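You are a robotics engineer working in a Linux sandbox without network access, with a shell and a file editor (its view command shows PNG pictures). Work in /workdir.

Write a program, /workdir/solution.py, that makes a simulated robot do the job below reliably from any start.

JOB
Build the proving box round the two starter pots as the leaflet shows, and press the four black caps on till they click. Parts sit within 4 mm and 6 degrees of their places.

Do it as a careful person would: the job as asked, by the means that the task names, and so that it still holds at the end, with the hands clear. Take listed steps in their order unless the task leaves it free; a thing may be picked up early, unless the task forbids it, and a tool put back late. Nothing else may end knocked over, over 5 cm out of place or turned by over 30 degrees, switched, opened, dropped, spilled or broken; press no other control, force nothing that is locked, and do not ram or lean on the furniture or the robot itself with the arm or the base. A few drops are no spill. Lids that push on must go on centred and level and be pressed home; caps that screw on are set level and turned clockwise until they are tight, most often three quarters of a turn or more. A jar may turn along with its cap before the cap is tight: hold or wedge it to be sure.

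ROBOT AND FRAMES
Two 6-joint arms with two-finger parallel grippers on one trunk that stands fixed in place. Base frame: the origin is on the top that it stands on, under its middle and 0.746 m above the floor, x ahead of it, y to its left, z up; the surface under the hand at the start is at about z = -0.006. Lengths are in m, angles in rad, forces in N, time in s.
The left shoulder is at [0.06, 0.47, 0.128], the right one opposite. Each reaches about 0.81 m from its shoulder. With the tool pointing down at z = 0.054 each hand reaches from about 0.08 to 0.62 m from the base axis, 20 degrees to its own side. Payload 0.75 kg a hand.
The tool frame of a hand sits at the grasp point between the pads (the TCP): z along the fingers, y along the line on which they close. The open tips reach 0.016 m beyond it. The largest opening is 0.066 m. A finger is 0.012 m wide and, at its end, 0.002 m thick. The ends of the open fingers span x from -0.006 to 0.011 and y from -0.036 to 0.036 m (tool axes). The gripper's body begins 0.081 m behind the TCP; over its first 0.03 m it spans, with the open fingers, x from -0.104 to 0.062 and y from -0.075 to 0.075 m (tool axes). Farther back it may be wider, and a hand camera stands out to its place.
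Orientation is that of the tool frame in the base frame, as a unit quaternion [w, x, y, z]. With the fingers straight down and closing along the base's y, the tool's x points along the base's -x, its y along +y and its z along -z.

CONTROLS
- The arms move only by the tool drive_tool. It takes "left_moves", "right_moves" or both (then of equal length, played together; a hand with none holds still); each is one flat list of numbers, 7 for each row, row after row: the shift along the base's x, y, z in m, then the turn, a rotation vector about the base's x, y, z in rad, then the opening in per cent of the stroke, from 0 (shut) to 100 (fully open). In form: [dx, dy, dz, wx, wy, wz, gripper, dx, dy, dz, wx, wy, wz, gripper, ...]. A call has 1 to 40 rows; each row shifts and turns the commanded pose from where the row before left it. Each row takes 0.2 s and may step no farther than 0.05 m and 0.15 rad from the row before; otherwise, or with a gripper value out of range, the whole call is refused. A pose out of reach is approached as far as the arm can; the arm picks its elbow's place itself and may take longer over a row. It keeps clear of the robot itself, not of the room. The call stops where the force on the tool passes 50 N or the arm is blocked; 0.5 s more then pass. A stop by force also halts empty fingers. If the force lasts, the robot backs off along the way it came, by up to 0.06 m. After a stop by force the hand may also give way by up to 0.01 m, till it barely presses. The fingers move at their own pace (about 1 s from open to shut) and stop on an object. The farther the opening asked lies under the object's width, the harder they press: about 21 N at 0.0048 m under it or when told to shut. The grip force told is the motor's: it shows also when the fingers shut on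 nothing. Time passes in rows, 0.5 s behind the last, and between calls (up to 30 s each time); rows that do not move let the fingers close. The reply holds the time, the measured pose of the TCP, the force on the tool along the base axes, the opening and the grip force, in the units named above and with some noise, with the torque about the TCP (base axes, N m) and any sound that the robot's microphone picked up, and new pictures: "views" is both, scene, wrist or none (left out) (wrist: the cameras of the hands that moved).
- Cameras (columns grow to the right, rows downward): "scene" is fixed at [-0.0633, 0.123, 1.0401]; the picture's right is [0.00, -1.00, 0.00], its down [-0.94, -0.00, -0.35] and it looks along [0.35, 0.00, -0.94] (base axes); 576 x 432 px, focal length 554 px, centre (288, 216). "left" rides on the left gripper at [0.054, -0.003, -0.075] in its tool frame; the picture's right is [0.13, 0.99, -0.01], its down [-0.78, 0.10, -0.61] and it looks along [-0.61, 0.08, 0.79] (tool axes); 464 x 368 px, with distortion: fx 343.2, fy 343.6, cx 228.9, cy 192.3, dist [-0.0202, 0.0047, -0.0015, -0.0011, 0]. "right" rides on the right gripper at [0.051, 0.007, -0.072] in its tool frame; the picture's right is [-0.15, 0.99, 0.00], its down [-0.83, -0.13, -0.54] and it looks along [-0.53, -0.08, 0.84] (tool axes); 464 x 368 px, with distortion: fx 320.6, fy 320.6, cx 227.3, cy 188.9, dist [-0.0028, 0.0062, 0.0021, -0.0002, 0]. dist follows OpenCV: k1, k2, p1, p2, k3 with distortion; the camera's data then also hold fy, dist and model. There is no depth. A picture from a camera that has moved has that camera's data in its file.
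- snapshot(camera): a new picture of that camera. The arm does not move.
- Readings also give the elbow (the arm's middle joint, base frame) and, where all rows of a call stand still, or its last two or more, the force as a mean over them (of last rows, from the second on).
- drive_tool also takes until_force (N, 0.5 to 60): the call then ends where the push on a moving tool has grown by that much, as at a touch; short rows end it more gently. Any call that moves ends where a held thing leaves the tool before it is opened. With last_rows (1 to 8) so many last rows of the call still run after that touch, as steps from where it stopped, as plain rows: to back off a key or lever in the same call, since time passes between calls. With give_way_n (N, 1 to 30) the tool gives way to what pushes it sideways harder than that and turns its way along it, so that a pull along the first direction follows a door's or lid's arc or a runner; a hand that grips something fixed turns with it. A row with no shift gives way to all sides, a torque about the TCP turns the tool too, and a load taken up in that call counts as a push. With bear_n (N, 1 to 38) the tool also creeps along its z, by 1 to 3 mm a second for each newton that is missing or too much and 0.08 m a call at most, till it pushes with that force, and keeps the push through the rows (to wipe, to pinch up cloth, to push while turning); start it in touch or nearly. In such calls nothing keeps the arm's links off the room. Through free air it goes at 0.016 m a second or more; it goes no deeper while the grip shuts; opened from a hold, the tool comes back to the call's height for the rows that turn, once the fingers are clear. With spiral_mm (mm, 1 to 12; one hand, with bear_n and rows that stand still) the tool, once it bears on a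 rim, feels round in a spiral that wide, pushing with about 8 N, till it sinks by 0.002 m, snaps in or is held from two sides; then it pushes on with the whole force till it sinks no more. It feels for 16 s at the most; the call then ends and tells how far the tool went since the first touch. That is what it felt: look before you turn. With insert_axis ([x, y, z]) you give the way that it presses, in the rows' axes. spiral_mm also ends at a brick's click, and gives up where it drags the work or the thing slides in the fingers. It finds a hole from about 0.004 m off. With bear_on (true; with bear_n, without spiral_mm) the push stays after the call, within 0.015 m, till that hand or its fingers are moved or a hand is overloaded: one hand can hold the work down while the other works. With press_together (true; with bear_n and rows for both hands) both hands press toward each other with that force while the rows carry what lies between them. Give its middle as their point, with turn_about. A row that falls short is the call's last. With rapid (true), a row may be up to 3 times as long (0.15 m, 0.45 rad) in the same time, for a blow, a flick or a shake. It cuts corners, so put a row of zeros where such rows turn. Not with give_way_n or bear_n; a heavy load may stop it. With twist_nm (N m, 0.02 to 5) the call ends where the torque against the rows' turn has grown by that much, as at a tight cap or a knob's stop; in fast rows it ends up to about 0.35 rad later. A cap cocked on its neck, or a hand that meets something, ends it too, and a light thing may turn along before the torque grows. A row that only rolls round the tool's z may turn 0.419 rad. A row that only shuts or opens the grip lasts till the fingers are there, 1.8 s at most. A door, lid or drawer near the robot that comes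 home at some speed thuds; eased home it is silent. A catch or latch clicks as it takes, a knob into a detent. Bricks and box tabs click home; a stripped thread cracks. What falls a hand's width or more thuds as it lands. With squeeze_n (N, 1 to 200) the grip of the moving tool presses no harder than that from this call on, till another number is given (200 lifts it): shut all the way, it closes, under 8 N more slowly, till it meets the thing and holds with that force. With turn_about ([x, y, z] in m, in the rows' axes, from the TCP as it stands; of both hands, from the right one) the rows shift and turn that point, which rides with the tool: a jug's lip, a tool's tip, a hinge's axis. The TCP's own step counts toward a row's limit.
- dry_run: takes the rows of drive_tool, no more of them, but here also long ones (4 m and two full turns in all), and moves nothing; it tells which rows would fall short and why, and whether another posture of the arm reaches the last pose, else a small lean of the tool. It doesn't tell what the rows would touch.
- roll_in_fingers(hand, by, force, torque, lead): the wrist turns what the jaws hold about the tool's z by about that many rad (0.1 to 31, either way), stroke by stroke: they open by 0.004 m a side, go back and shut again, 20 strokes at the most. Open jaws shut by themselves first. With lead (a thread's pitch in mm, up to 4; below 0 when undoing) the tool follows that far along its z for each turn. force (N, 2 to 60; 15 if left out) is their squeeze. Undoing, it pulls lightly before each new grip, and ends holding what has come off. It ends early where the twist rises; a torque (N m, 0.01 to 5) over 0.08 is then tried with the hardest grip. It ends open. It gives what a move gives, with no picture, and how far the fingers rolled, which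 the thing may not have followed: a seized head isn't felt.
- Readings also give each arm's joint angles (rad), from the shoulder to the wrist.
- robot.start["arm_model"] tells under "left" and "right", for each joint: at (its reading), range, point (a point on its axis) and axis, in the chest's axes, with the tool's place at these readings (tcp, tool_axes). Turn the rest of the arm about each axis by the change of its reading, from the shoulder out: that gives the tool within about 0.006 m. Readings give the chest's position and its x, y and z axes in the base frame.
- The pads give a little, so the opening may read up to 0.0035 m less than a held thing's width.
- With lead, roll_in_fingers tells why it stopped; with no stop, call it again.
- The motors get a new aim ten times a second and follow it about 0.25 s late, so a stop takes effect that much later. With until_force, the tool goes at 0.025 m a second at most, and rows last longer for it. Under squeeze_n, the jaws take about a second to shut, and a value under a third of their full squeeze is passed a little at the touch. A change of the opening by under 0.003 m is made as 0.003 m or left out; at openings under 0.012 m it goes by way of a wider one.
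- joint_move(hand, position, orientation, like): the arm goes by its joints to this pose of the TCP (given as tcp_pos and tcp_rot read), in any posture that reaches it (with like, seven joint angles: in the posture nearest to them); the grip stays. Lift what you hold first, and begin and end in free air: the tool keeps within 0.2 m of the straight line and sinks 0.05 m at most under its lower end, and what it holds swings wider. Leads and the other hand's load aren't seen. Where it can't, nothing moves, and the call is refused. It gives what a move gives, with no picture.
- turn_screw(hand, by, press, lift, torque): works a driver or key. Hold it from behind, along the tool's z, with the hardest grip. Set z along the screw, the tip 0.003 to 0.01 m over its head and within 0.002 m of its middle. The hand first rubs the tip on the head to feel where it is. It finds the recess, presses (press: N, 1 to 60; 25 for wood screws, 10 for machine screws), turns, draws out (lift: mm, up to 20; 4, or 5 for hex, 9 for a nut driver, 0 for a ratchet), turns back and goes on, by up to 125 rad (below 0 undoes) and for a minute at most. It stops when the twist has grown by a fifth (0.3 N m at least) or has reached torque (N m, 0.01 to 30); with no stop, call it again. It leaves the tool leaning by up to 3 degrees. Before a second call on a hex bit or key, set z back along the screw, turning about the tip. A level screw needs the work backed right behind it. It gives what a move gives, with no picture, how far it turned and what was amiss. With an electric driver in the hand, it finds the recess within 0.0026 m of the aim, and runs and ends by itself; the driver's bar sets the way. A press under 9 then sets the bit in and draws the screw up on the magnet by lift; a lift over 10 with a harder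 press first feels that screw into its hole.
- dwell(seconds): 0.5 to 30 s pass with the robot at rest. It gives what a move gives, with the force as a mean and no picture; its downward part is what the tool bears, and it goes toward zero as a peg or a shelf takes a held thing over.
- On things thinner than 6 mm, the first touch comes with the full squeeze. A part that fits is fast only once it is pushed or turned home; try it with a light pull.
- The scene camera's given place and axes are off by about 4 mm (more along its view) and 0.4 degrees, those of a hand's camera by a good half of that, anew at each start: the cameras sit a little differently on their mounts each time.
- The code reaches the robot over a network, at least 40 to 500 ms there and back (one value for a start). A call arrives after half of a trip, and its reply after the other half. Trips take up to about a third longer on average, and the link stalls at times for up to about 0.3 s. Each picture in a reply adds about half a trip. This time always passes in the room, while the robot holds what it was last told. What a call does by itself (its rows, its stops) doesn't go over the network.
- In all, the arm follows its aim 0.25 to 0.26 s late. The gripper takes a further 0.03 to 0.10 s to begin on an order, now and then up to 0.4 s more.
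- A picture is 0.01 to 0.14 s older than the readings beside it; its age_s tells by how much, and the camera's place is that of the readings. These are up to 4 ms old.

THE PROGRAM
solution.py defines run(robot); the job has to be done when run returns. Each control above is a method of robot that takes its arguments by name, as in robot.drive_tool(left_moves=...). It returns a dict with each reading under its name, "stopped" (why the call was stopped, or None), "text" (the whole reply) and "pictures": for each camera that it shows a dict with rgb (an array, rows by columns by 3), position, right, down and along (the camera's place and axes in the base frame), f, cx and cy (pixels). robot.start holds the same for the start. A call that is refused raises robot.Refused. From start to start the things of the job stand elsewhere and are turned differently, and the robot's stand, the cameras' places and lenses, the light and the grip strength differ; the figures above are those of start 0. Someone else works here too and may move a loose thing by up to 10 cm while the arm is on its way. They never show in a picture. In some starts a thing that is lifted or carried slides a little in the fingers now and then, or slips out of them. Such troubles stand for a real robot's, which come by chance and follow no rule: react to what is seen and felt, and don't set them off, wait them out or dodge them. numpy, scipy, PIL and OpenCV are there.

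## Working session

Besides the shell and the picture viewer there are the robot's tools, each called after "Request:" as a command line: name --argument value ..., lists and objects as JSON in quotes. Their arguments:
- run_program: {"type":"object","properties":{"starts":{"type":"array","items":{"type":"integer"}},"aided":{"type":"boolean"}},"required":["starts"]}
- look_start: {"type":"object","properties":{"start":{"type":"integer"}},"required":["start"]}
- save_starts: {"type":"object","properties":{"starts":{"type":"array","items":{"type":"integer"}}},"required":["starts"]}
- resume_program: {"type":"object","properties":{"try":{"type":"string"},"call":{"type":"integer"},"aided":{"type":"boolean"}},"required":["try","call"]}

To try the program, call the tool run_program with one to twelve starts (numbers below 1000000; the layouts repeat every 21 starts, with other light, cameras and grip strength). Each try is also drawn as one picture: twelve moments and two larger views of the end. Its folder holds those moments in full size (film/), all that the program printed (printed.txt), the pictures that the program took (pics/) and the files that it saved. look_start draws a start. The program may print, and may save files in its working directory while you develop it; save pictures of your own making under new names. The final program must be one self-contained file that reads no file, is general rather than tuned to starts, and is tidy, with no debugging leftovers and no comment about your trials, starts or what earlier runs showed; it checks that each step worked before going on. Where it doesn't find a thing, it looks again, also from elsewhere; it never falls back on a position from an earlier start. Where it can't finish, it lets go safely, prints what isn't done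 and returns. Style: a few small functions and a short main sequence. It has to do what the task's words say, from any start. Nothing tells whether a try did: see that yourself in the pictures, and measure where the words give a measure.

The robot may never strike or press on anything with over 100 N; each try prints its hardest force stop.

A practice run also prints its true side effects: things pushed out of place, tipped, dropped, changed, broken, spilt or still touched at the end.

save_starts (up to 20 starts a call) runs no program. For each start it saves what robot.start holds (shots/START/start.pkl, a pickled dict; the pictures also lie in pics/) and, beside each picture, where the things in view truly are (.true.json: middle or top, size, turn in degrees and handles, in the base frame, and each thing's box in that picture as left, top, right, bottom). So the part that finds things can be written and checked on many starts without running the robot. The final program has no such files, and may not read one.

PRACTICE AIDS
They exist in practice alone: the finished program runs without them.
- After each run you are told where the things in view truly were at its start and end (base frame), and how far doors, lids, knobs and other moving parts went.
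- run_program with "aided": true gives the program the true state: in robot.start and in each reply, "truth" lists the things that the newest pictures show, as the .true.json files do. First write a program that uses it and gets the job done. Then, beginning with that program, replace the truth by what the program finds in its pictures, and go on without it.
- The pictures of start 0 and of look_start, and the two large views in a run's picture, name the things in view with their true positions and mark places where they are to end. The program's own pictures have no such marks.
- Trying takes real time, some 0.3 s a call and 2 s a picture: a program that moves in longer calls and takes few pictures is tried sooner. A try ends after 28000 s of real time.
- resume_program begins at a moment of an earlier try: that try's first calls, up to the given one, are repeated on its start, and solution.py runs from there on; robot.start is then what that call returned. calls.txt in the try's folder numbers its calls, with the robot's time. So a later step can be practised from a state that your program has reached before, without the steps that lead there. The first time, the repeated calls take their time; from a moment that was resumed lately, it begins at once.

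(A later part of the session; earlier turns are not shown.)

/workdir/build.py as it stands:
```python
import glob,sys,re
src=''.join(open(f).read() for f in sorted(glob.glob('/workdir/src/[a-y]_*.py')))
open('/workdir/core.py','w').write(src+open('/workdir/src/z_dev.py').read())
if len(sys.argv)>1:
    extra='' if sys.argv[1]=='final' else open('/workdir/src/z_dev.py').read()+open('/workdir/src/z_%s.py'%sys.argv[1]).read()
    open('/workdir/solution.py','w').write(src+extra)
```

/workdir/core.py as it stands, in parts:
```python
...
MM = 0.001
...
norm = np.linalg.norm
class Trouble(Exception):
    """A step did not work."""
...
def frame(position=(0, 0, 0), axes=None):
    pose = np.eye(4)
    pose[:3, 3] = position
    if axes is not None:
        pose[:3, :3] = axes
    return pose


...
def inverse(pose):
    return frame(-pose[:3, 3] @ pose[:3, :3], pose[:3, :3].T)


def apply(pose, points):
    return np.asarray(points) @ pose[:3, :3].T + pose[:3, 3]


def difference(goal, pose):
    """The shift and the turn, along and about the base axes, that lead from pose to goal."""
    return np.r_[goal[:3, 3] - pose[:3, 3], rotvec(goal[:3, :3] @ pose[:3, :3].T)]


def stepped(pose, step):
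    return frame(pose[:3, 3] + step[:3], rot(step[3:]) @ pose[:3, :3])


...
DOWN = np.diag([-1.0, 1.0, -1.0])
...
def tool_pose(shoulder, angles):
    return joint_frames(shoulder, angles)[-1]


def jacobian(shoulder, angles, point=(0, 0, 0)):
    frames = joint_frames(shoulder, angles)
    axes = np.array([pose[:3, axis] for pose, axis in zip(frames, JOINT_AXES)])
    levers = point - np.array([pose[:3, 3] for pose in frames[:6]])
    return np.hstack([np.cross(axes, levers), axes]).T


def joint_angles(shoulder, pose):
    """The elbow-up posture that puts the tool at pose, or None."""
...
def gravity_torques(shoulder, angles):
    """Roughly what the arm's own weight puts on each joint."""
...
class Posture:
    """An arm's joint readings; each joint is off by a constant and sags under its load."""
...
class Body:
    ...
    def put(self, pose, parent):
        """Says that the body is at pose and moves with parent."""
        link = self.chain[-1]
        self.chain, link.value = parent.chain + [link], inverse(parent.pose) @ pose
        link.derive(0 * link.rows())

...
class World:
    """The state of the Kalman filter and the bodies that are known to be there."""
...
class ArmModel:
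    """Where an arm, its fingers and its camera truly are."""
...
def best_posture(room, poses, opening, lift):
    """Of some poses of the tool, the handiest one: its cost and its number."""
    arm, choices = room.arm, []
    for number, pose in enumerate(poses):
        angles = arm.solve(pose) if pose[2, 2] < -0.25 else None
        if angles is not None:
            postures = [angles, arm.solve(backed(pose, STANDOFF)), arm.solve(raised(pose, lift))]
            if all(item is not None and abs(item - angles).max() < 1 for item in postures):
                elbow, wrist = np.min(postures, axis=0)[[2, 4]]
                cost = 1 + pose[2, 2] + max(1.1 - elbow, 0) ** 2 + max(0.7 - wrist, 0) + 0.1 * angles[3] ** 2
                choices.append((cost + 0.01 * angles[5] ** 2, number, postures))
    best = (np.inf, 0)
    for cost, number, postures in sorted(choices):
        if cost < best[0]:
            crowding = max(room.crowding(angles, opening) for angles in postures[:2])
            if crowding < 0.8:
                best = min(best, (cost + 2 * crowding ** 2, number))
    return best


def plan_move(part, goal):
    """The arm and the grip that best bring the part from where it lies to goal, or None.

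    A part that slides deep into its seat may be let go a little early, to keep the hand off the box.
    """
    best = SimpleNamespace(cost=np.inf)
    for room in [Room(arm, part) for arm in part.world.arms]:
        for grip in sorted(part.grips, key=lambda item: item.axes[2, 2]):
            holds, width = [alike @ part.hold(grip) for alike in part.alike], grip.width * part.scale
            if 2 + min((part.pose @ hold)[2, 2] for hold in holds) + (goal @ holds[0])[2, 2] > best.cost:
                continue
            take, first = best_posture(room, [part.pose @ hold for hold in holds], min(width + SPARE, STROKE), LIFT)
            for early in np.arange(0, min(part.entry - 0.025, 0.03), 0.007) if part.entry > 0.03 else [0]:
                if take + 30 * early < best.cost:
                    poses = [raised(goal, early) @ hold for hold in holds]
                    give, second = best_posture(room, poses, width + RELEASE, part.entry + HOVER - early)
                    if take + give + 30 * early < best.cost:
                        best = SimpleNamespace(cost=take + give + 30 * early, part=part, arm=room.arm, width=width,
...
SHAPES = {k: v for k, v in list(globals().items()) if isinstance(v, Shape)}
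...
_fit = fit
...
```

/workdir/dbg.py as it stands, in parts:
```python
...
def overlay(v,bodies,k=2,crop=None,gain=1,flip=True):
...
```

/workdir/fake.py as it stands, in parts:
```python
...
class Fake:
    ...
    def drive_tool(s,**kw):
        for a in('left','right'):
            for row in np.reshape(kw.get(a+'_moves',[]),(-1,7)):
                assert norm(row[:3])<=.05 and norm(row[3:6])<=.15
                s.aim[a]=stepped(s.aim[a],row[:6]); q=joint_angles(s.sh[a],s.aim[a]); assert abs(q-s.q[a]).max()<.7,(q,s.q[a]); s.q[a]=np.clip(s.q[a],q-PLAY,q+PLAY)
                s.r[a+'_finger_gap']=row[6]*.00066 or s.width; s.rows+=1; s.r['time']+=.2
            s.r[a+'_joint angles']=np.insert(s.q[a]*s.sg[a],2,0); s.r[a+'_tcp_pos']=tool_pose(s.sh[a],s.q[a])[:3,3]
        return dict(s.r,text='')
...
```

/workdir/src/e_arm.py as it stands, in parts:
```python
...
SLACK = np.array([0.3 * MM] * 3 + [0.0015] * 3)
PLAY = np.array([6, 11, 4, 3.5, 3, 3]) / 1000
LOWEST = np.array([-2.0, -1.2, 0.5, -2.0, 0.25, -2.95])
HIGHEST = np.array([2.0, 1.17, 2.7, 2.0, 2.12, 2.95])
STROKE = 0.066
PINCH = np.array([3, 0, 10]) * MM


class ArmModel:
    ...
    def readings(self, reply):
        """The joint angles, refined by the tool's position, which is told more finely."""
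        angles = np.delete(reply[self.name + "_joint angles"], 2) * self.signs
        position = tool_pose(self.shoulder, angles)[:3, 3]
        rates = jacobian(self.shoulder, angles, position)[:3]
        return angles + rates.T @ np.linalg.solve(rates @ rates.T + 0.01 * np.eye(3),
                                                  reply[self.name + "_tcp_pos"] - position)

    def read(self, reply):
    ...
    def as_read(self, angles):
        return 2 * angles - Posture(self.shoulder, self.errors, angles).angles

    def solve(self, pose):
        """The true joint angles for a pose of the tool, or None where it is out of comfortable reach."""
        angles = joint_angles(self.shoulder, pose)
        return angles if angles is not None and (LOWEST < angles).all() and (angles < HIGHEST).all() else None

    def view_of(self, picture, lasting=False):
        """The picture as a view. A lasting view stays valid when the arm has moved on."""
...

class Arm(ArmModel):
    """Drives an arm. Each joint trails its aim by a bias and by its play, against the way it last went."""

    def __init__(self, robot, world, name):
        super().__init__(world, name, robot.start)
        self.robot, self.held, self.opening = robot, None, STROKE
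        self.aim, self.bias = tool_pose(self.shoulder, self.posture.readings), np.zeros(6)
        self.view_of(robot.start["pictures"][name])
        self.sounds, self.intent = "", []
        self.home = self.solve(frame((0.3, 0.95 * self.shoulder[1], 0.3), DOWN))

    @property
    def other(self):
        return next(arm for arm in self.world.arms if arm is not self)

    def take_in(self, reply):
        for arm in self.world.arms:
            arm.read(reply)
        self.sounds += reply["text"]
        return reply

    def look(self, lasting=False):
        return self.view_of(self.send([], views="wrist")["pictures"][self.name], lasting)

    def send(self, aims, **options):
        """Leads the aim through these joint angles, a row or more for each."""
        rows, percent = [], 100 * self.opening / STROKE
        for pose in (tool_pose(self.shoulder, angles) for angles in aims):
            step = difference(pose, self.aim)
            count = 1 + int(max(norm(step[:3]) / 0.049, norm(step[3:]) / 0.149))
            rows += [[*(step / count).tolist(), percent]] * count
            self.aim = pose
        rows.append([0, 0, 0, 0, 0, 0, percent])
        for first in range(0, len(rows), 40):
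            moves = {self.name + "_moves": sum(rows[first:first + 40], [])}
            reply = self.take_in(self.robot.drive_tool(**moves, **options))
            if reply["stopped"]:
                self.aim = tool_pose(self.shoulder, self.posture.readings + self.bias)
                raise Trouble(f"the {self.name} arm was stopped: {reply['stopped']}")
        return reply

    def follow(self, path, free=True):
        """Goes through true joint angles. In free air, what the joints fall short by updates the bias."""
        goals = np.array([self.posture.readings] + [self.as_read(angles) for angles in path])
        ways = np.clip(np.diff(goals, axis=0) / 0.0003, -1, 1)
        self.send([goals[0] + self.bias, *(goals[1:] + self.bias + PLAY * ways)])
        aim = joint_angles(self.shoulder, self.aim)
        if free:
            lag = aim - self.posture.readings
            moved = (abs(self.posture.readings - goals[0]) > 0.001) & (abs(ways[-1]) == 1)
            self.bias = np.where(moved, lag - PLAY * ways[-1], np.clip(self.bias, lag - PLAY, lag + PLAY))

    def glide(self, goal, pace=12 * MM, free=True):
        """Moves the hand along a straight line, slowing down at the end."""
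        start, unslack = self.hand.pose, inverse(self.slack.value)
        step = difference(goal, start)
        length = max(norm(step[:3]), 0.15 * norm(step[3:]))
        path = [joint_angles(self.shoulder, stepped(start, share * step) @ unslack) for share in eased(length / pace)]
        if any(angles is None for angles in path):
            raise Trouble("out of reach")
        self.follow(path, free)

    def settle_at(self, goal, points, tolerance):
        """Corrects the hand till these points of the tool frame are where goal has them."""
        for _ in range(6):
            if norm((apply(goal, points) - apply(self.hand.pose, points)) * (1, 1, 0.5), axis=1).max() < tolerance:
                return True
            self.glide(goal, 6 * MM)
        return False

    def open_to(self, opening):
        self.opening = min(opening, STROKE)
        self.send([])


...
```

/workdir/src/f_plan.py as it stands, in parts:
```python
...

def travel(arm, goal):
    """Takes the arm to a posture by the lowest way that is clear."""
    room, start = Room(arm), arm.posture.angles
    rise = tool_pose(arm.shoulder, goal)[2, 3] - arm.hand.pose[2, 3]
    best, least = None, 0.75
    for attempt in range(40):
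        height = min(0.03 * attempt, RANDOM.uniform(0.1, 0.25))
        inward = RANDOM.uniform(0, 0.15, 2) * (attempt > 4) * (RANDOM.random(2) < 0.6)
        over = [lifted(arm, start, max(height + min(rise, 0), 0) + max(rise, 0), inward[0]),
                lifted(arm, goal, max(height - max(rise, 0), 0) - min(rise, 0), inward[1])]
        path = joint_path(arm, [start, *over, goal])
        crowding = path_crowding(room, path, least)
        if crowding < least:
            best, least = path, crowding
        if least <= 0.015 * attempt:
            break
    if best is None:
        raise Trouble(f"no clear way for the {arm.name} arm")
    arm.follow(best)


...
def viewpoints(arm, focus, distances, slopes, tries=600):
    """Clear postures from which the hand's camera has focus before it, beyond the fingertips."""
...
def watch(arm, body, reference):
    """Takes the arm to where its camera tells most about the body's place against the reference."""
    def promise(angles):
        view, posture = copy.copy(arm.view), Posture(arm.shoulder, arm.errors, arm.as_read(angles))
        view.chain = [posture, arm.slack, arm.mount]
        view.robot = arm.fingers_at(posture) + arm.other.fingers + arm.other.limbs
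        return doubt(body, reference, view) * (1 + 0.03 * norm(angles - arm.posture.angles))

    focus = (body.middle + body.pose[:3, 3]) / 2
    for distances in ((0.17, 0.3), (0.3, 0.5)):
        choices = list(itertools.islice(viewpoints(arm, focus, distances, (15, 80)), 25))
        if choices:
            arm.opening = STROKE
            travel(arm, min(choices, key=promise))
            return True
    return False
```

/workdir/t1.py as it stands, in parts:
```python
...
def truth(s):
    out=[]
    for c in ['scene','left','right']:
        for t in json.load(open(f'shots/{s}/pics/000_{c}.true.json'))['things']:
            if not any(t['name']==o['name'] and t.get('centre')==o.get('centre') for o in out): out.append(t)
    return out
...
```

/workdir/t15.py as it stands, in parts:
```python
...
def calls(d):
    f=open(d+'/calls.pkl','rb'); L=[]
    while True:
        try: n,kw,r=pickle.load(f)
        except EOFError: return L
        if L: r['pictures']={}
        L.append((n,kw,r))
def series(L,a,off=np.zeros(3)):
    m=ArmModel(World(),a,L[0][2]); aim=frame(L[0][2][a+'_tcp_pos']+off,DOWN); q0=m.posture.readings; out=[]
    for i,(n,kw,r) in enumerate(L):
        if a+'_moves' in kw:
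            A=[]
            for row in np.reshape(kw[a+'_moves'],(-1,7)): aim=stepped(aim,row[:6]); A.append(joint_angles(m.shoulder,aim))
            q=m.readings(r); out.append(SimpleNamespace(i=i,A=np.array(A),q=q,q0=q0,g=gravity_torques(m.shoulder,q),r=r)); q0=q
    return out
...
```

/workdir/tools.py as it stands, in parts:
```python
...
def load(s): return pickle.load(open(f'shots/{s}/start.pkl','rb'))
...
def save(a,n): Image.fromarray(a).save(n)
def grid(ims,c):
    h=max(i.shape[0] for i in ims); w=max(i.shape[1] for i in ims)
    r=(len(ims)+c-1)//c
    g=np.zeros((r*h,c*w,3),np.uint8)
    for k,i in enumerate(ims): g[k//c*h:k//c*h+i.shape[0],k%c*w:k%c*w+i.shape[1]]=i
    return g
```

```bash
cd /workdir && cat fake.py t15.py dbg.py tools.py; cat src/z_run2.py
```

```text
from dbg import *
import core,t1
class Fake:
    Refused=RuntimeError
    def __init__(s,n):
        s.start=load(n); s.start['truth']=t1.truth(n); s.r=dict(s.start); s.r['stopped']=None; s.q={}; s.aim={}; s.sh={}; s.sg={}; s.rows=0
        for a in('left','right'):
            m=ArmModel(World(),a,s.start); s.q[a]=m.posture.readings; s.sh[a]=m.shoulder; s.sg[a]=m.signs; s.aim[a]=tool_pose(m.shoulder,s.q[a])
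    def snapshot(s,camera): return dict(s.r,text='')
    def drive_tool(s,**kw):
        for a in('left','right'):
            for row in np.reshape(kw.get(a+'_moves',[]),(-1,7)):
                assert norm(row[:3])<=.05 and norm(row[3:6])<=.15
                s.aim[a]=stepped(s.aim[a],row[:6]); q=joint_angles(s.sh[a],s.aim[a]); assert abs(q-s.q[a]).max()<.7,(q,s.q[a]); s.q[a]=np.clip(s.q[a],q-PLAY,q+PLAY)
                s.r[a+'_finger_gap']=row[6]*.00066 or s.width; s.rows+=1; s.r['time']+=.2
            s.r[a+'_joint angles']=np.insert(s.q[a]*s.sg[a],2,0); s.r[a+'_tcp_pos']=tool_pose(s.sh[a],s.q[a])[:3,3]
        return dict(s.r,text='')
def ffit(views,bodies,*a,**k):
    w=bodies[0].world; modes=free_modes(views,bodies); P=np.eye(modes.shape[1]); n=0
    for _,e in expected_edges(views,bodies,modes): P+=e.rates.T*e.precision@e.rates; n+=e.weight.sum()
    w.covariance-=modes@(np.eye(len(P))-np.linalg.inv(P))@modes.T
    return SimpleNamespace(good=n>4,support=1,amount=n,surprise=0)
core._fit=ffit; DEV.dump=False
_pick=core.pick
def pick(part,plan): F.width=plan.width; return _pick(part,plan)
core.pick=pick; exec(compile(open('src/z_run1.py').read(),'/workdir/src/z_run1.py','exec'),core.__dict__)
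if __name__=='__main__':
    for n in map(int,sys.argv[1:]):
        F=Fake(n); os.makedirs('/tmp/f',exist_ok=True); os.chdir('/tmp/f'); DEV.calls=0; core.run(F); os.chdir('/workdir')
        L=open('/tmp/f/dev.txt').read().split('\n'); print(n,'|'.join(l.split('PLAN')[1].replace('lean ','').replace('left ','L').replace('right ','R') for l in L if 'PLAN' in l),L[-2][:25])
from dbg import *
def calls(d):
    f=open(d+'/calls.pkl','rb'); L=[]
    while True:
        try: n,kw,r=pickle.load(f)
        except EOFError: return L
        if L: r['pictures']={}
        L.append((n,kw,r))
def series(L,a,off=np.zeros(3)):
    m=ArmModel(World(),a,L[0][2]); aim=frame(L[0][2][a+'_tcp_pos']+off,DOWN); q0=m.posture.readings; out=[]
    for i,(n,kw,r) in enumerate(L):
        if a+'_moves' in kw:
            A=[]
            for row in np.reshape(kw[a+'_moves'],(-1,7)): aim=stepped(aim,row[:6]); A.append(joint_angles(m.shoulder,aim))
            q=m.readings(r); out.append(SimpleNamespace(i=i,A=np.array(A),q=q,q0=q0,g=gravity_torques(m.shoulder,q),r=r)); q0=q
    return out
if __name__=='__main__':
    L=calls('runs/009_start0'); S=series(L,'left')
    f=lambda x:' '.join('%5.1f'%v for v in np.clip(x*1000,-99,99))
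    for s in S:
        if 27<s.i<42 or 100<s.i<115 or 123<s.i<130 or 195<s.i<209: print(s.i,len(s.A),'moved',f(s.q-s.q0),'| lag',f(s.A[-1]-s.q),'| g',s.g[1:3])
import os; os.system('python3 /workdir/build.py')
from core import *
from tools import *
import time
np.set_printoptions(precision=2,suppress=True,linewidth=170)
def overlay(v,bodies,k=2,crop=None,gain=1,flip=True):
    im=up((255*np.clip(v.rgb*gain/255,0,1)**.8).astype(np.uint8),k); U=[]
    for b in bodies:
        e=visible_edges(v,b)
        for p,a,w in zip(e.pixels,e.along,e.weight):
            c=(p+.5)*k-.5; cv2.line(im,tuple(np.round((c-a*1)*16).astype(int)),tuple(np.round((c+a*1)*16).astype(int)),(0,255,255),1,cv2.LINE_AA,4)
    if crop is not None:
        c=(v.project(crop[0])*k).astype(int); h=crop[1]; c=np.clip(c,h,v.size*k-h).astype(int); im=im[c[1]-h:c[1]+h,c[0]-h:c[0]+h]
    return np.ascontiguousarray(im[::-1,::-1]) if v.arm and flip else im
SH={'proving box base':'BASE','water dish':'DISH','pot shelf':'SHELF','rye starter pot':'RYE','wheat starter pot':'WHEAT','corner post':'POST','window pane':'PANE','end panel':'PANEL','proving box lid':'LID','dial thermometer':'THERMOMETER','post cap':'CAP'}
import pickle, json, numpy as np, cv2
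from PIL import Image
def load(s): return pickle.load(open(f'shots/{s}/start.pkl','rb'))
def up(a,k=2): return cv2.resize(a,None,fx=k,fy=k,interpolation=cv2.INTER_CUBIC)
def save(a,n): Image.fromarray(a).save(n)
def grid(ims,c):
    h=max(i.shape[0] for i in ims); w=max(i.shape[1] for i in ims)
    r=(len(ims)+c-1)//c
    g=np.zeros((r*h,c*w,3),np.uint8)
    for k,i in enumerate(ims): g[k//c*h:k//c*h+i.shape[0],k%c*w:k%c*w+i.shape[1]]=i
    return g
def run(robot):
    robot = Spy(robot); w = World(); arms = [Arm(robot, w, n) for n in ('left', 'right')]; out = []
    for a in arms: a.aim = frame(a.aim[:3, 3], DOWN); a.follow(joint_path(a, [a.posture.angles, lifted(a, a.posture.angles, .3 - a.hand.pose[2, 3], 0)]))
    Q = []
    for a, p in zip(arms, ((.33, .05, .21), (.3, -.25, .21))):
        q = a.solve(frame(p, DOWN)); a.follow(joint_path(a, [a.posture.angles, a.home])); Q.append(q)
    for a, q in zip(arms, Q): a.follow(joint_path(a, [a.posture.angles, q])); a.send([q])
    Q0 = np.array(Q); Q = Q0.copy(); rng = np.random.default_rng(1)
    for k in range(200):
        kind = k % 5; on = rng.random((2, 6)) < .6
        d = rng.uniform(.002, .035, (2, 6)) * np.sign(rng.normal(0, .03, (2, 6)) - (Q - Q0)) * on; s = np.sign(d); G = Q + d
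        seq = [[G], [Q + d * f for f in (.25, .5, .75, 1)], [G - .04 * s, G - .04 * s, G - .02 * s, G], [G + .02 * s * f for f in (1, -1, .8, -.7, .6, -.5, .4, -.3, 0)], [G - .04 * s, G - .04 * s] + [G - f * s for f in (.02, .012, .008, .004, 0)]][kind]
        mv = {}
        for i, a in enumerate(arms):
            rows = []
            for A in seq:
                T = tool_pose(a.shoulder, A[i]); rows += [*difference(T, a.aim).tolist(), 100]; a.aim = T
            mv[a.name + '_moves'] = rows
        before = np.array([a.posture.readings for a in arms]); r = arms[0].take_in(robot.drive_tool(**mv))
        out.append((kind, d, G, before, np.array([a.posture.readings for a in arms]), np.array([np.delete(r[a.name + '_joint angles'], 2) * a.signs for a in arms]))); Q = G
    pickle.dump(out, open('out.pkl', 'wb'))
```

```bash
cd /workdir && cat > t19.py <<'EOF'
from t15 import *
for d,arms in (('runs/009_start0',('left','right')),('runs/010_start0',('left','right'))):
    L=calls(d)
    for a in arms:
        m=ArmModel(World(),a,L[0][2]); q0=m.posture.readings
        off=tool_pose(m.shoulder,q0-.0026*gravity_torques(m.shoulder,q0)); print(a,'init aim vs DOWN',difference(off,frame(L[0][2][a+'_tcp_pos'],DOWN))*1000)
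        S=series(L,a,off[:3,3]-L[0][2][a+'_tcp_pos'])
        S=[s for s in S if s.A.ndim==2]
        tau=np.array([jacobian(m.shoulder,s.q,tool_pose(m.shoulder,s.q)[:3,3]).T@np.r_[s.r[a+'_ft_force'],s.r[a+'_torque']] for s in S]); lag=np.array([s.A[-1]-s.q for s in S]); g=np.array([s.g for s in S])
        for j in range(6):
            X=np.c_[lag[:,j],g[:,j] if j in(1,2) and '009' in d else 0*g[:,j],np.ones(len(S))]; c=np.linalg.lstsq(X,tau[:,j],rcond=None)[0]
            print('  j',j+1,c,'res %.2f of %.2f'%((X@c-tau[:,j]).std(),tau[:,j].std()),len(S))
EOF
python3 t19.py 2>&1 | tail -40
```

```text
left init aim vs DOWN [-0.24  0.35  8.36 -0.46 -0.19 -5.63]
  j 1 [-37.91   0.     0.07] res 0.24 of 0.30 212
  j 2 [-74.88  -0.16  -0.4 ] res 1.22 of 1.44 212
  j 3 [-174.18   -0.33   -0.95] res 1.22 of 1.94 212
  j 4 [-8.84  0.   -0.03] res 0.17 of 0.17 212
  j 5 [ 4.13  0.   -0.17] res 1.13 of 1.13 212
  j 6 [-8.47 -0.   -0.01] res 0.07 of 0.08 212
right init aim vs DOWN [-0.06 -0.1  12.1   3.97 -1.31 10.05]
  j 1 [-31.24   0.    -0.18] res 0.50 of 0.52 37
  j 2 [-5.01 -0.05 -0.01] res 0.83 of 0.83 37
  j 3 [-210.84    2.66  -14.44] res 0.92 of 1.74 37
  j 4 [40.53  0.   -0.1 ] res 0.23 of 0.25 37
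  j 5 [55.08  0.   -0.89] res 1.14 of 1.18 37
  j 6 [-4.34  0.    0.04] res 0.05 of 0.05 37
left init aim vs DOWN [-0.24  0.35  8.36 -0.46 -0.19 -5.63]
  j 1 [-31.42   0.    -0.03] res 0.25 of 0.28 204
  j 2 [-34.48   0.    -0.3 ] res 1.19 of 1.25 204
  j 3 [-48.     0.    -1.11] res 2.03 of 2.09 204
  j 4 [-14.26   0.     0.01] res 0.12 of 0.13 204
  j 5 [-64.49   0.     0.52] res 1.54 of 1.60 204
  j 6 [-12.85   0.    -0.11] res 0.05 of 0.09 204
right init aim vs DOWN [-0.06 -0.1  12.1   3.97 -1.31 10.05]
  j 1 [-30.76   0.     0.08] res 0.19 of 0.25 204
  j 2 [-41.33   0.    -0.37] res 0.59 of 0.66 204
  j 3 [-170.01    0.     -2.58] res 0.81 of 1.42 204
  j 4 [-10.66   0.    -0.01] res 0.16 of 0.16 204
  j 5 [-32.88   0.     0.12] res 0.76 of 0.77 204
  j 6 [-9.34  0.    0.09] res 0.05 of 0.07 204
```

```bash
cd /workdir && ls runs/009_start0/pics | tail -22 | tr '\n' ' '; python3 - <<'EOF'
import pickle
f=open('/workdir/runs/009_start0/calls.pkl','rb')
for i in range(225): n,kw,r=pickle.load(f)
print(r['text'][:1500])
EOF
```

```text
231_right.json 231_right.png 235_left.json 235_left.png 252_left.json 252_left.png 254_left.json 254_left.png 258_left.json 258_left.png 259_right.json 259_right.png 271_left.json 271_left.png 272_right.json 272_right.png 275_left.json 275_left.png 291_left.json 291_left.png 294_left.json 294_left.png time: 558.7
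left_tcp_pos: [0.4166, 0.2405, 0.1179]
left_tcp_rot: [0.022, 0.762, 0.646, -0.042]
left_ft_force: [-0.8, 0.1, 3.1]
left_torque: [0.11, 0.05, 0.11]
left_finger_gap: 0.0198
left_grasp_force: 20.9
left_joint angles: [0.527, 0.255, 0.0, 1.607, 0.098, 1.267, -1.237]
left_elbow: [0.1751, 0.403, 0.4031]
right_tcp_pos: [0.2754, 0.1299, 0.1336]
right_tcp_rot: [0.088, 0.017, 0.919, 0.384]
right_ft_force: [3.9, 7.3, 1.8]
right_torque: [-0.14, 0.07, 0.05]
right_finger_gap: 0.0659
right_grasp_force: 0.0
right_joint angles: [1.197, 0.541, 0.0, 1.312, 0.197, 0.49, 1.1]
right_elbow: [0.135, -0.2792, 0.3552]
left joints allow a turn about the tool's z of: [1.745, -4.189]
chest position: [0.0, -0.0, 0.1282]
chest axes: [[1.0, 0.0, 0.0], [0.0, 1.0, 0.0], [0.0, 0.0, 1.0]]
```

```bash
cd /workdir
python3 - <<'EOF'
import re
p='/workdir/src/e_arm.py'; s=open(p).read()
s=s.replace('''PLAY = np.array([6, 11, 4, 3.5, 3, 3]) / 1000
''','''PLAY = np.array([5.2, 4.6, 4.5, 3, 3, 5]) / 1000
JUMP = np.array([4, 6, 5.5, 6, 7, 8]) / 1000
STIFFNESS = np.array([43, 265, 227, 78, 37, 10.4])
''').replace('''PINCH = np.array([3, 0, 10]) * MM
''','''PINCH, TIP = np.array([[3, 0, 10], [3, 0, 17]]) * MM
''')
i=s.index('class Arm(ArmModel)')
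s=s[:i]+'''class Arm(ArmModel):
    """Drives an arm whose joints sag, trail their aims, and move in small jumps."""

    def __init__(self, robot, world, name):
        super().__init__(world, name, robot.start)
        self.robot, self.held, self.opening = robot, None, STROKE
        self.aim = tool_pose(self.shoulder, self.aim_for(self.posture.readings))
        self.view_of(robot.start["pictures"][name])
        self.sounds, self.intent = "", []
        self.home = self.solve(frame((0.3, 0.95 * self.shoulder[1], 0.3), DOWN))

    @property
    def other(self):
        return next(arm for arm in self.world.arms if arm is not self)

    def aim_for(self, readings, ways=0):
        """The aim under which joints that go these ways (-1 to 1) come to rest at these readings."""
        torques = gravity_torques(self.shoulder, readings)
        return readings + (PLAY + 0.0008 * abs(torques)) * ways - 0.0026 * torques

    def look(self, lasting=False):
        return self.view_of(self.send([], views="wrist")["pictures"][self.name], lasting)

    def send(self, aims, **options):
        """Leads the aim through these joint angles, a row or more for each."""
        rows, percent = [], 100 * self.opening / STROKE
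        for pose in (tool_pose(self.shoulder, angles) for angles in aims):
            step = difference(pose, self.aim)
            count = 1 + int(max(norm(step[:3]) / 0.049, norm(step[3:]) / 0.149))
            rows += [[*(step / count).tolist(), percent]] * count
            self.aim = pose
        rows.append([0, 0, 0, 0, 0, 0, percent])
        for first in range(0, len(rows), 40):
            reply = self.robot.drive_tool(**{self.name + "_moves": sum(rows[first:first + 40], [])}, **options)
            self.sounds += reply["text"]
            for arm in self.world.arms:
                arm.read(reply)
            if reply["stopped"]:
                self.aim = tool_pose(self.shoulder, self.aim_for(self.posture.readings))
                raise Trouble(f"the {self.name} arm was stopped: {reply['stopped']}")
        return reply

    def follow(self, path, free=True):
        """Goes through true joint angles. In free air, where the joints end tells where the aim truly is."""
        before = last = self.posture.readings
        ways, aims = np.zeros(6), []
        for goal in map(self.as_read, path):
            ways, last = np.clip(ways + (goal - last) / 0.0015, -1, 1), goal
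            aims.append(self.aim_for(goal, ways))
        self.send(aims)
        if free:
            now = self.posture.readings
            possible = np.clip(aims[-1], self.aim_for(now, -1.3), self.aim_for(now, 1.3))
            likely = np.where((abs(ways) > 0.9) & (abs(now - before) > 0.001), self.aim_for(now, ways), possible)
            self.aim = tool_pose(self.shoulder, aims[-1] + np.clip(0.4 * (likely - aims[-1]), -0.02, 0.02))

    def glide(self, goal, pace=12 * MM, free=True):
        """Moves the hand along a straight line, slowing down at the end."""
        start, unslack = self.hand.pose, inverse(self.slack.value)
        step = difference(goal, start)
        length = max(norm(step[:3]), 0.15 * norm(step[3:]))
        path = [joint_angles(self.shoulder, stepped(start, share * step) @ unslack) for share in eased(length / pace)]
        if any(angles is None for angles in path):
            raise Trouble("out of reach")
        self.follow(path, free)

    def settle_at(self, goal, point, tolerances, height=0.0, tries=4):
        """Corrects the hand till a point of it is where a dip by height would bring it to goal."""
        for _ in range(tries):
            pose, angles = self.hand.pose @ frame(point), self.posture.angles
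            rates, weights = jacobian(self.shoulder, angles, pose[:3, 3]), np.eye(6)
            weights[:, 2] = -rates[:, 1] / rates[2, 1]
            error = (weights @ difference(goal @ frame(point), pose) - (0, 0, height, 0, 0, 0)) / tolerances
            if norm(error) < 1:
                break
            self.follow([angles + surest_step(weights @ rates / tolerances[:, None], error)])

    def dip(self, depth, point):
        """Lowers a point of the hand by the shoulder alone, so that the other joints stay put."""
        angles = self.posture.angles
        step = -depth / jacobian(self.shoulder, angles, apply(self.hand.pose, point))[2, 1] * np.eye(6)[1]
        self.follow([angles + share * step for share in eased(depth / (5 * MM))], free=False)

    def bear(self, *forces):
        """Lets the fingertips push straight down with these forces, one after the other."""
        rates = jacobian(self.shoulder, self.posture.angles, apply(self.hand.pose, TIP))[2]
        return self.send([self.aim_for(self.posture.readings) - force * rates / STIFFNESS for force in forces])

    def open_to(self, opening):
        self.opening = min(opening, STROKE)
        self.send([])


def surest_step(rates, error):
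    """The step that mends an error best, given that each joint that moves adds an error of its own."""
    choices = []
    for used in list(itertools.product((0, 1), repeat=6))[1:]:
        step = np.linalg.solve((rates * used).T @ (rates * used) + 100 * np.eye(6), error @ rates * used)
        scatter = used * (0.002 ** 2 + 0.5 * np.maximum(JUMP - abs(step), 0) ** 2)
        choices.append((norm(rates @ step - error) ** 2 + (rates ** 2 @ scatter).sum(), step))
    return min(choices, key=lambda choice: choice[0])[1]


def eased(rows):
    """Shares of a way that takes so many rows at full pace, with a soft start and end."""
    count = 1 + int(1.5 * rows + min(2 * rows, 1.5))
    return (1 - np.cos(np.pi * np.arange(1, count + 1) / count)) / 2
'''
s=s.replace('''        return 2 * angles - Posture(self.shoulder, self.errors, angles).angles
''','''        readings = angles + self.posture.readings - self.posture.angles
        return readings + angles - Posture(self.shoulder, self.errors, readings).angles
''')
open(p,'w').write(s)

p='/workdir/src/f_plan.py'; s=open(p).read()
i=s.index('    focus = (body.middle')
s=s[:i]+'''    focus = (body.middle + body.pose[:3, 3]) / 2
    return any(reach_any(arm, sorted(itertools.islice(viewpoints(arm, focus, distances, (15, 80)), 25), key=promise))
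               for distances in ((0.17, 0.3), (0.3, 0.5)))
'''
s=s.replace('''def travel(arm, goal):
    """Takes the arm to a posture by the lowest way that is clear."""''','''def clear_way(arm, goal, tries):
    """The lowest clear way to a posture, or None."""''').replace("for attempt in range(40):","for attempt in range(tries):")
s=s.replace('''    if best is None:
        raise Trouble(f"no clear way for the {arm.name} arm")
    arm.follow(best)
''','''    return best


def reach_any(arm, goals):
    """Takes the empty hand to the first of a few postures to which there is a clear way."""
    arm.opening = STROKE
    for goal in itertools.islice(goals, 6):
        path = clear_way(arm, goal, 20)
        if path is not None:
            arm.follow(path)
            return True
    return False


def travel(arm, goal):
    path = None if goal is None else clear_way(arm, goal, 80)
    if path is None:
        raise Trouble(f"no clear way for the {arm.name} arm")
    arm.follow(path)
''')
open(p,'w').write(s)
EOF
cat runs/009_start0/dev.txt | tail -22 | cut -c1-160; cat t1.py | head -20; python3 -c "
import t1,json
T=t1.truth(3)
for t in T[-4:]: print(t)"
```

```text
[237 596s cpu10]   settle [-1.2 -0.9 -2.3] -> [ 0.1  0.2 -1.7] 4 True
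[244 609s cpu10]   settle [-1.7  0.7 -1. ] -> [-2.1 -0.3 -1.5] 6 False
[246 613s cpu10]   picked gap 20.2 of 20.6
[247 614s cpu10]   fit#75 POST l ok 0.68/69/1.8 [ 2.6 -0.4  1.7] [-0.9 -1.4  0.5]
[249 623s cpu10]   fit#76 BASE l ok 0.82/54/0.7 [0.  0.1 0. ] [-0.  0. -0.]
[249 623s cpu10]   fit#77 POST l ok 0.69/67/0.4 [0.1 0.2 0. ] [ 0.1 -0.   0.1]
[249 623s cpu11] Traceback (most recent call last):
  File "solution.py", line 1321, in run
    try: run1(robot)
         ~~~~^^^^^^^
  File "solution.py", line 1347, in run1
    cams = insert(arm, seat, base, plan.early)
  File "solution.py", line 1238, in insert
    cameras = [arm, arm.other] if watch(arm.other, part, base) else [arm]
                                  ~~~~~^^^^^^^^^^^^^^^^^^^^^^^
  File "solution.py", line 1036, in watch
    travel(arm, min(choices, key=promise))
    ~~~~~~^^^^^^^^^^^^^^^^^^^^^^^^^^^^^^^^
  File "solution.py", line 986, in travel
    raise Trouble(f"no clear way for the {arm.name} arm")
<run_path>.Trouble: no clear way for the right arm

from tools import *
S=[s for s in range(20) if s!=17]
def truth(s):
    out=[]
    for c in ['scene','left','right']:
        for t in json.load(open(f'shots/{s}/pics/000_{c}.true.json'))['things']:
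            if not any(t['name']==o['name'] and t.get('centre')==o.get('centre') for o in out): out.append(t)
    return out
if __name__=='__main__':
  for s in S:
    d=load(s); T=truth(s)
    b=[t for t in T if t['name']=='proving box base'][0]
    p=d['pictures']['scene']
    print(s,'base',b['centre'],b['yaw'],b['size'],b['foot_top_z'],'sh',d['arm_model']['left']['point'][1],d['chest position'],'cam',p['position'],p['f'],'dist' in p)
{'name': 'end panel', 'centre': [0.314, -0.158, 0.054], 'size': [0.083, 0.004, 0.091], 'yaw': -96.0, 'tilt': 2, 'foot_top_z': [0.009, 0.099], 'box': [303, 152, 315, 197]}
{'name': 'proving box lid', 'centre': [0.479, 0.417, 0.025], 'size': [0.187, 0.121, 0.032], 'yaw': 83.0, 'tilt': 0, 'foot_top_z': [0.009, 0.041], 'box': [53, 266, 197, 344]}
{'name': 'dial thermometer', 'centre': [0.399, -0.315, 0.026], 'size': [0.03, 0.03, 0.052], 'yaw': -67.0, 'tilt': 180, 'foot_top_z': [-0.001, 0.052], 'box': [285, 157, 291, 177]}
{'name': 'post cap', 'centre': [0.204, -0.011, 0.017], 'size': [0.019, 0.019, 0.016], 'yaw': -96.0, 'tilt': 0, 'foot_top_z': [0.009, 0.025], 'box': [343, 209, 352, 219]}
```

```bash
cd /workdir && cat > lf.py <<'EOF'
from dbg import *
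import core
class Load(pickle.Unpickler):
    def persistent_load(s,p):
        if p[0]=='shape': return SHAPES[p[1]]
        if p[0]=='class': return getattr(core,p[1])
        if p[0]=='img': return cv2.imdecode(np.frombuffer(p[1],np.uint8),1).astype(np.float32)
def lf(d,n): return Load(open(f'runs/{d}/fits/{n}.pkl','rb')).load()
def show(d,ns,k=2,h=170,raw=False,dofit=True,cols=4,out='/tmp/o.png',at=None,gain=1.2):
    ims=[]
    for n in ns:
        dd,n=n if isinstance(n,tuple) else (d,n)
        V,B,a,kw=lf(dd,n)
        if dofit: core._fit(V,B,*a,**kw)
        for v in V:
            c=B[0].middle if at is None else apply(B[0].pose,np.array(at)*MM)
            im=overlay(v,[] if raw else B,k,(c,h) if h else None,gain); cv2.putText(im,str(n),(3,14),0,.5,(255,255,0)); ims.append(im)
    save(grid(ims,cols),out)
EOF
python3 - <<'EOF'
from lf import *
ims=[]
for n,at,k in ((36,(38,0,22),4),(55,(0,0,0),4),(71,(0,0,0),7)):
    V,B,a,kw=lf('009_start0',n)
    for v in V: ims.append(overlay(v,[],k,(apply(B[0].pose,np.array(at)*MM),220),1.3))
save(grid(ims,3),'/tmp/o.png')
EOF
```

```text
(no output)
```

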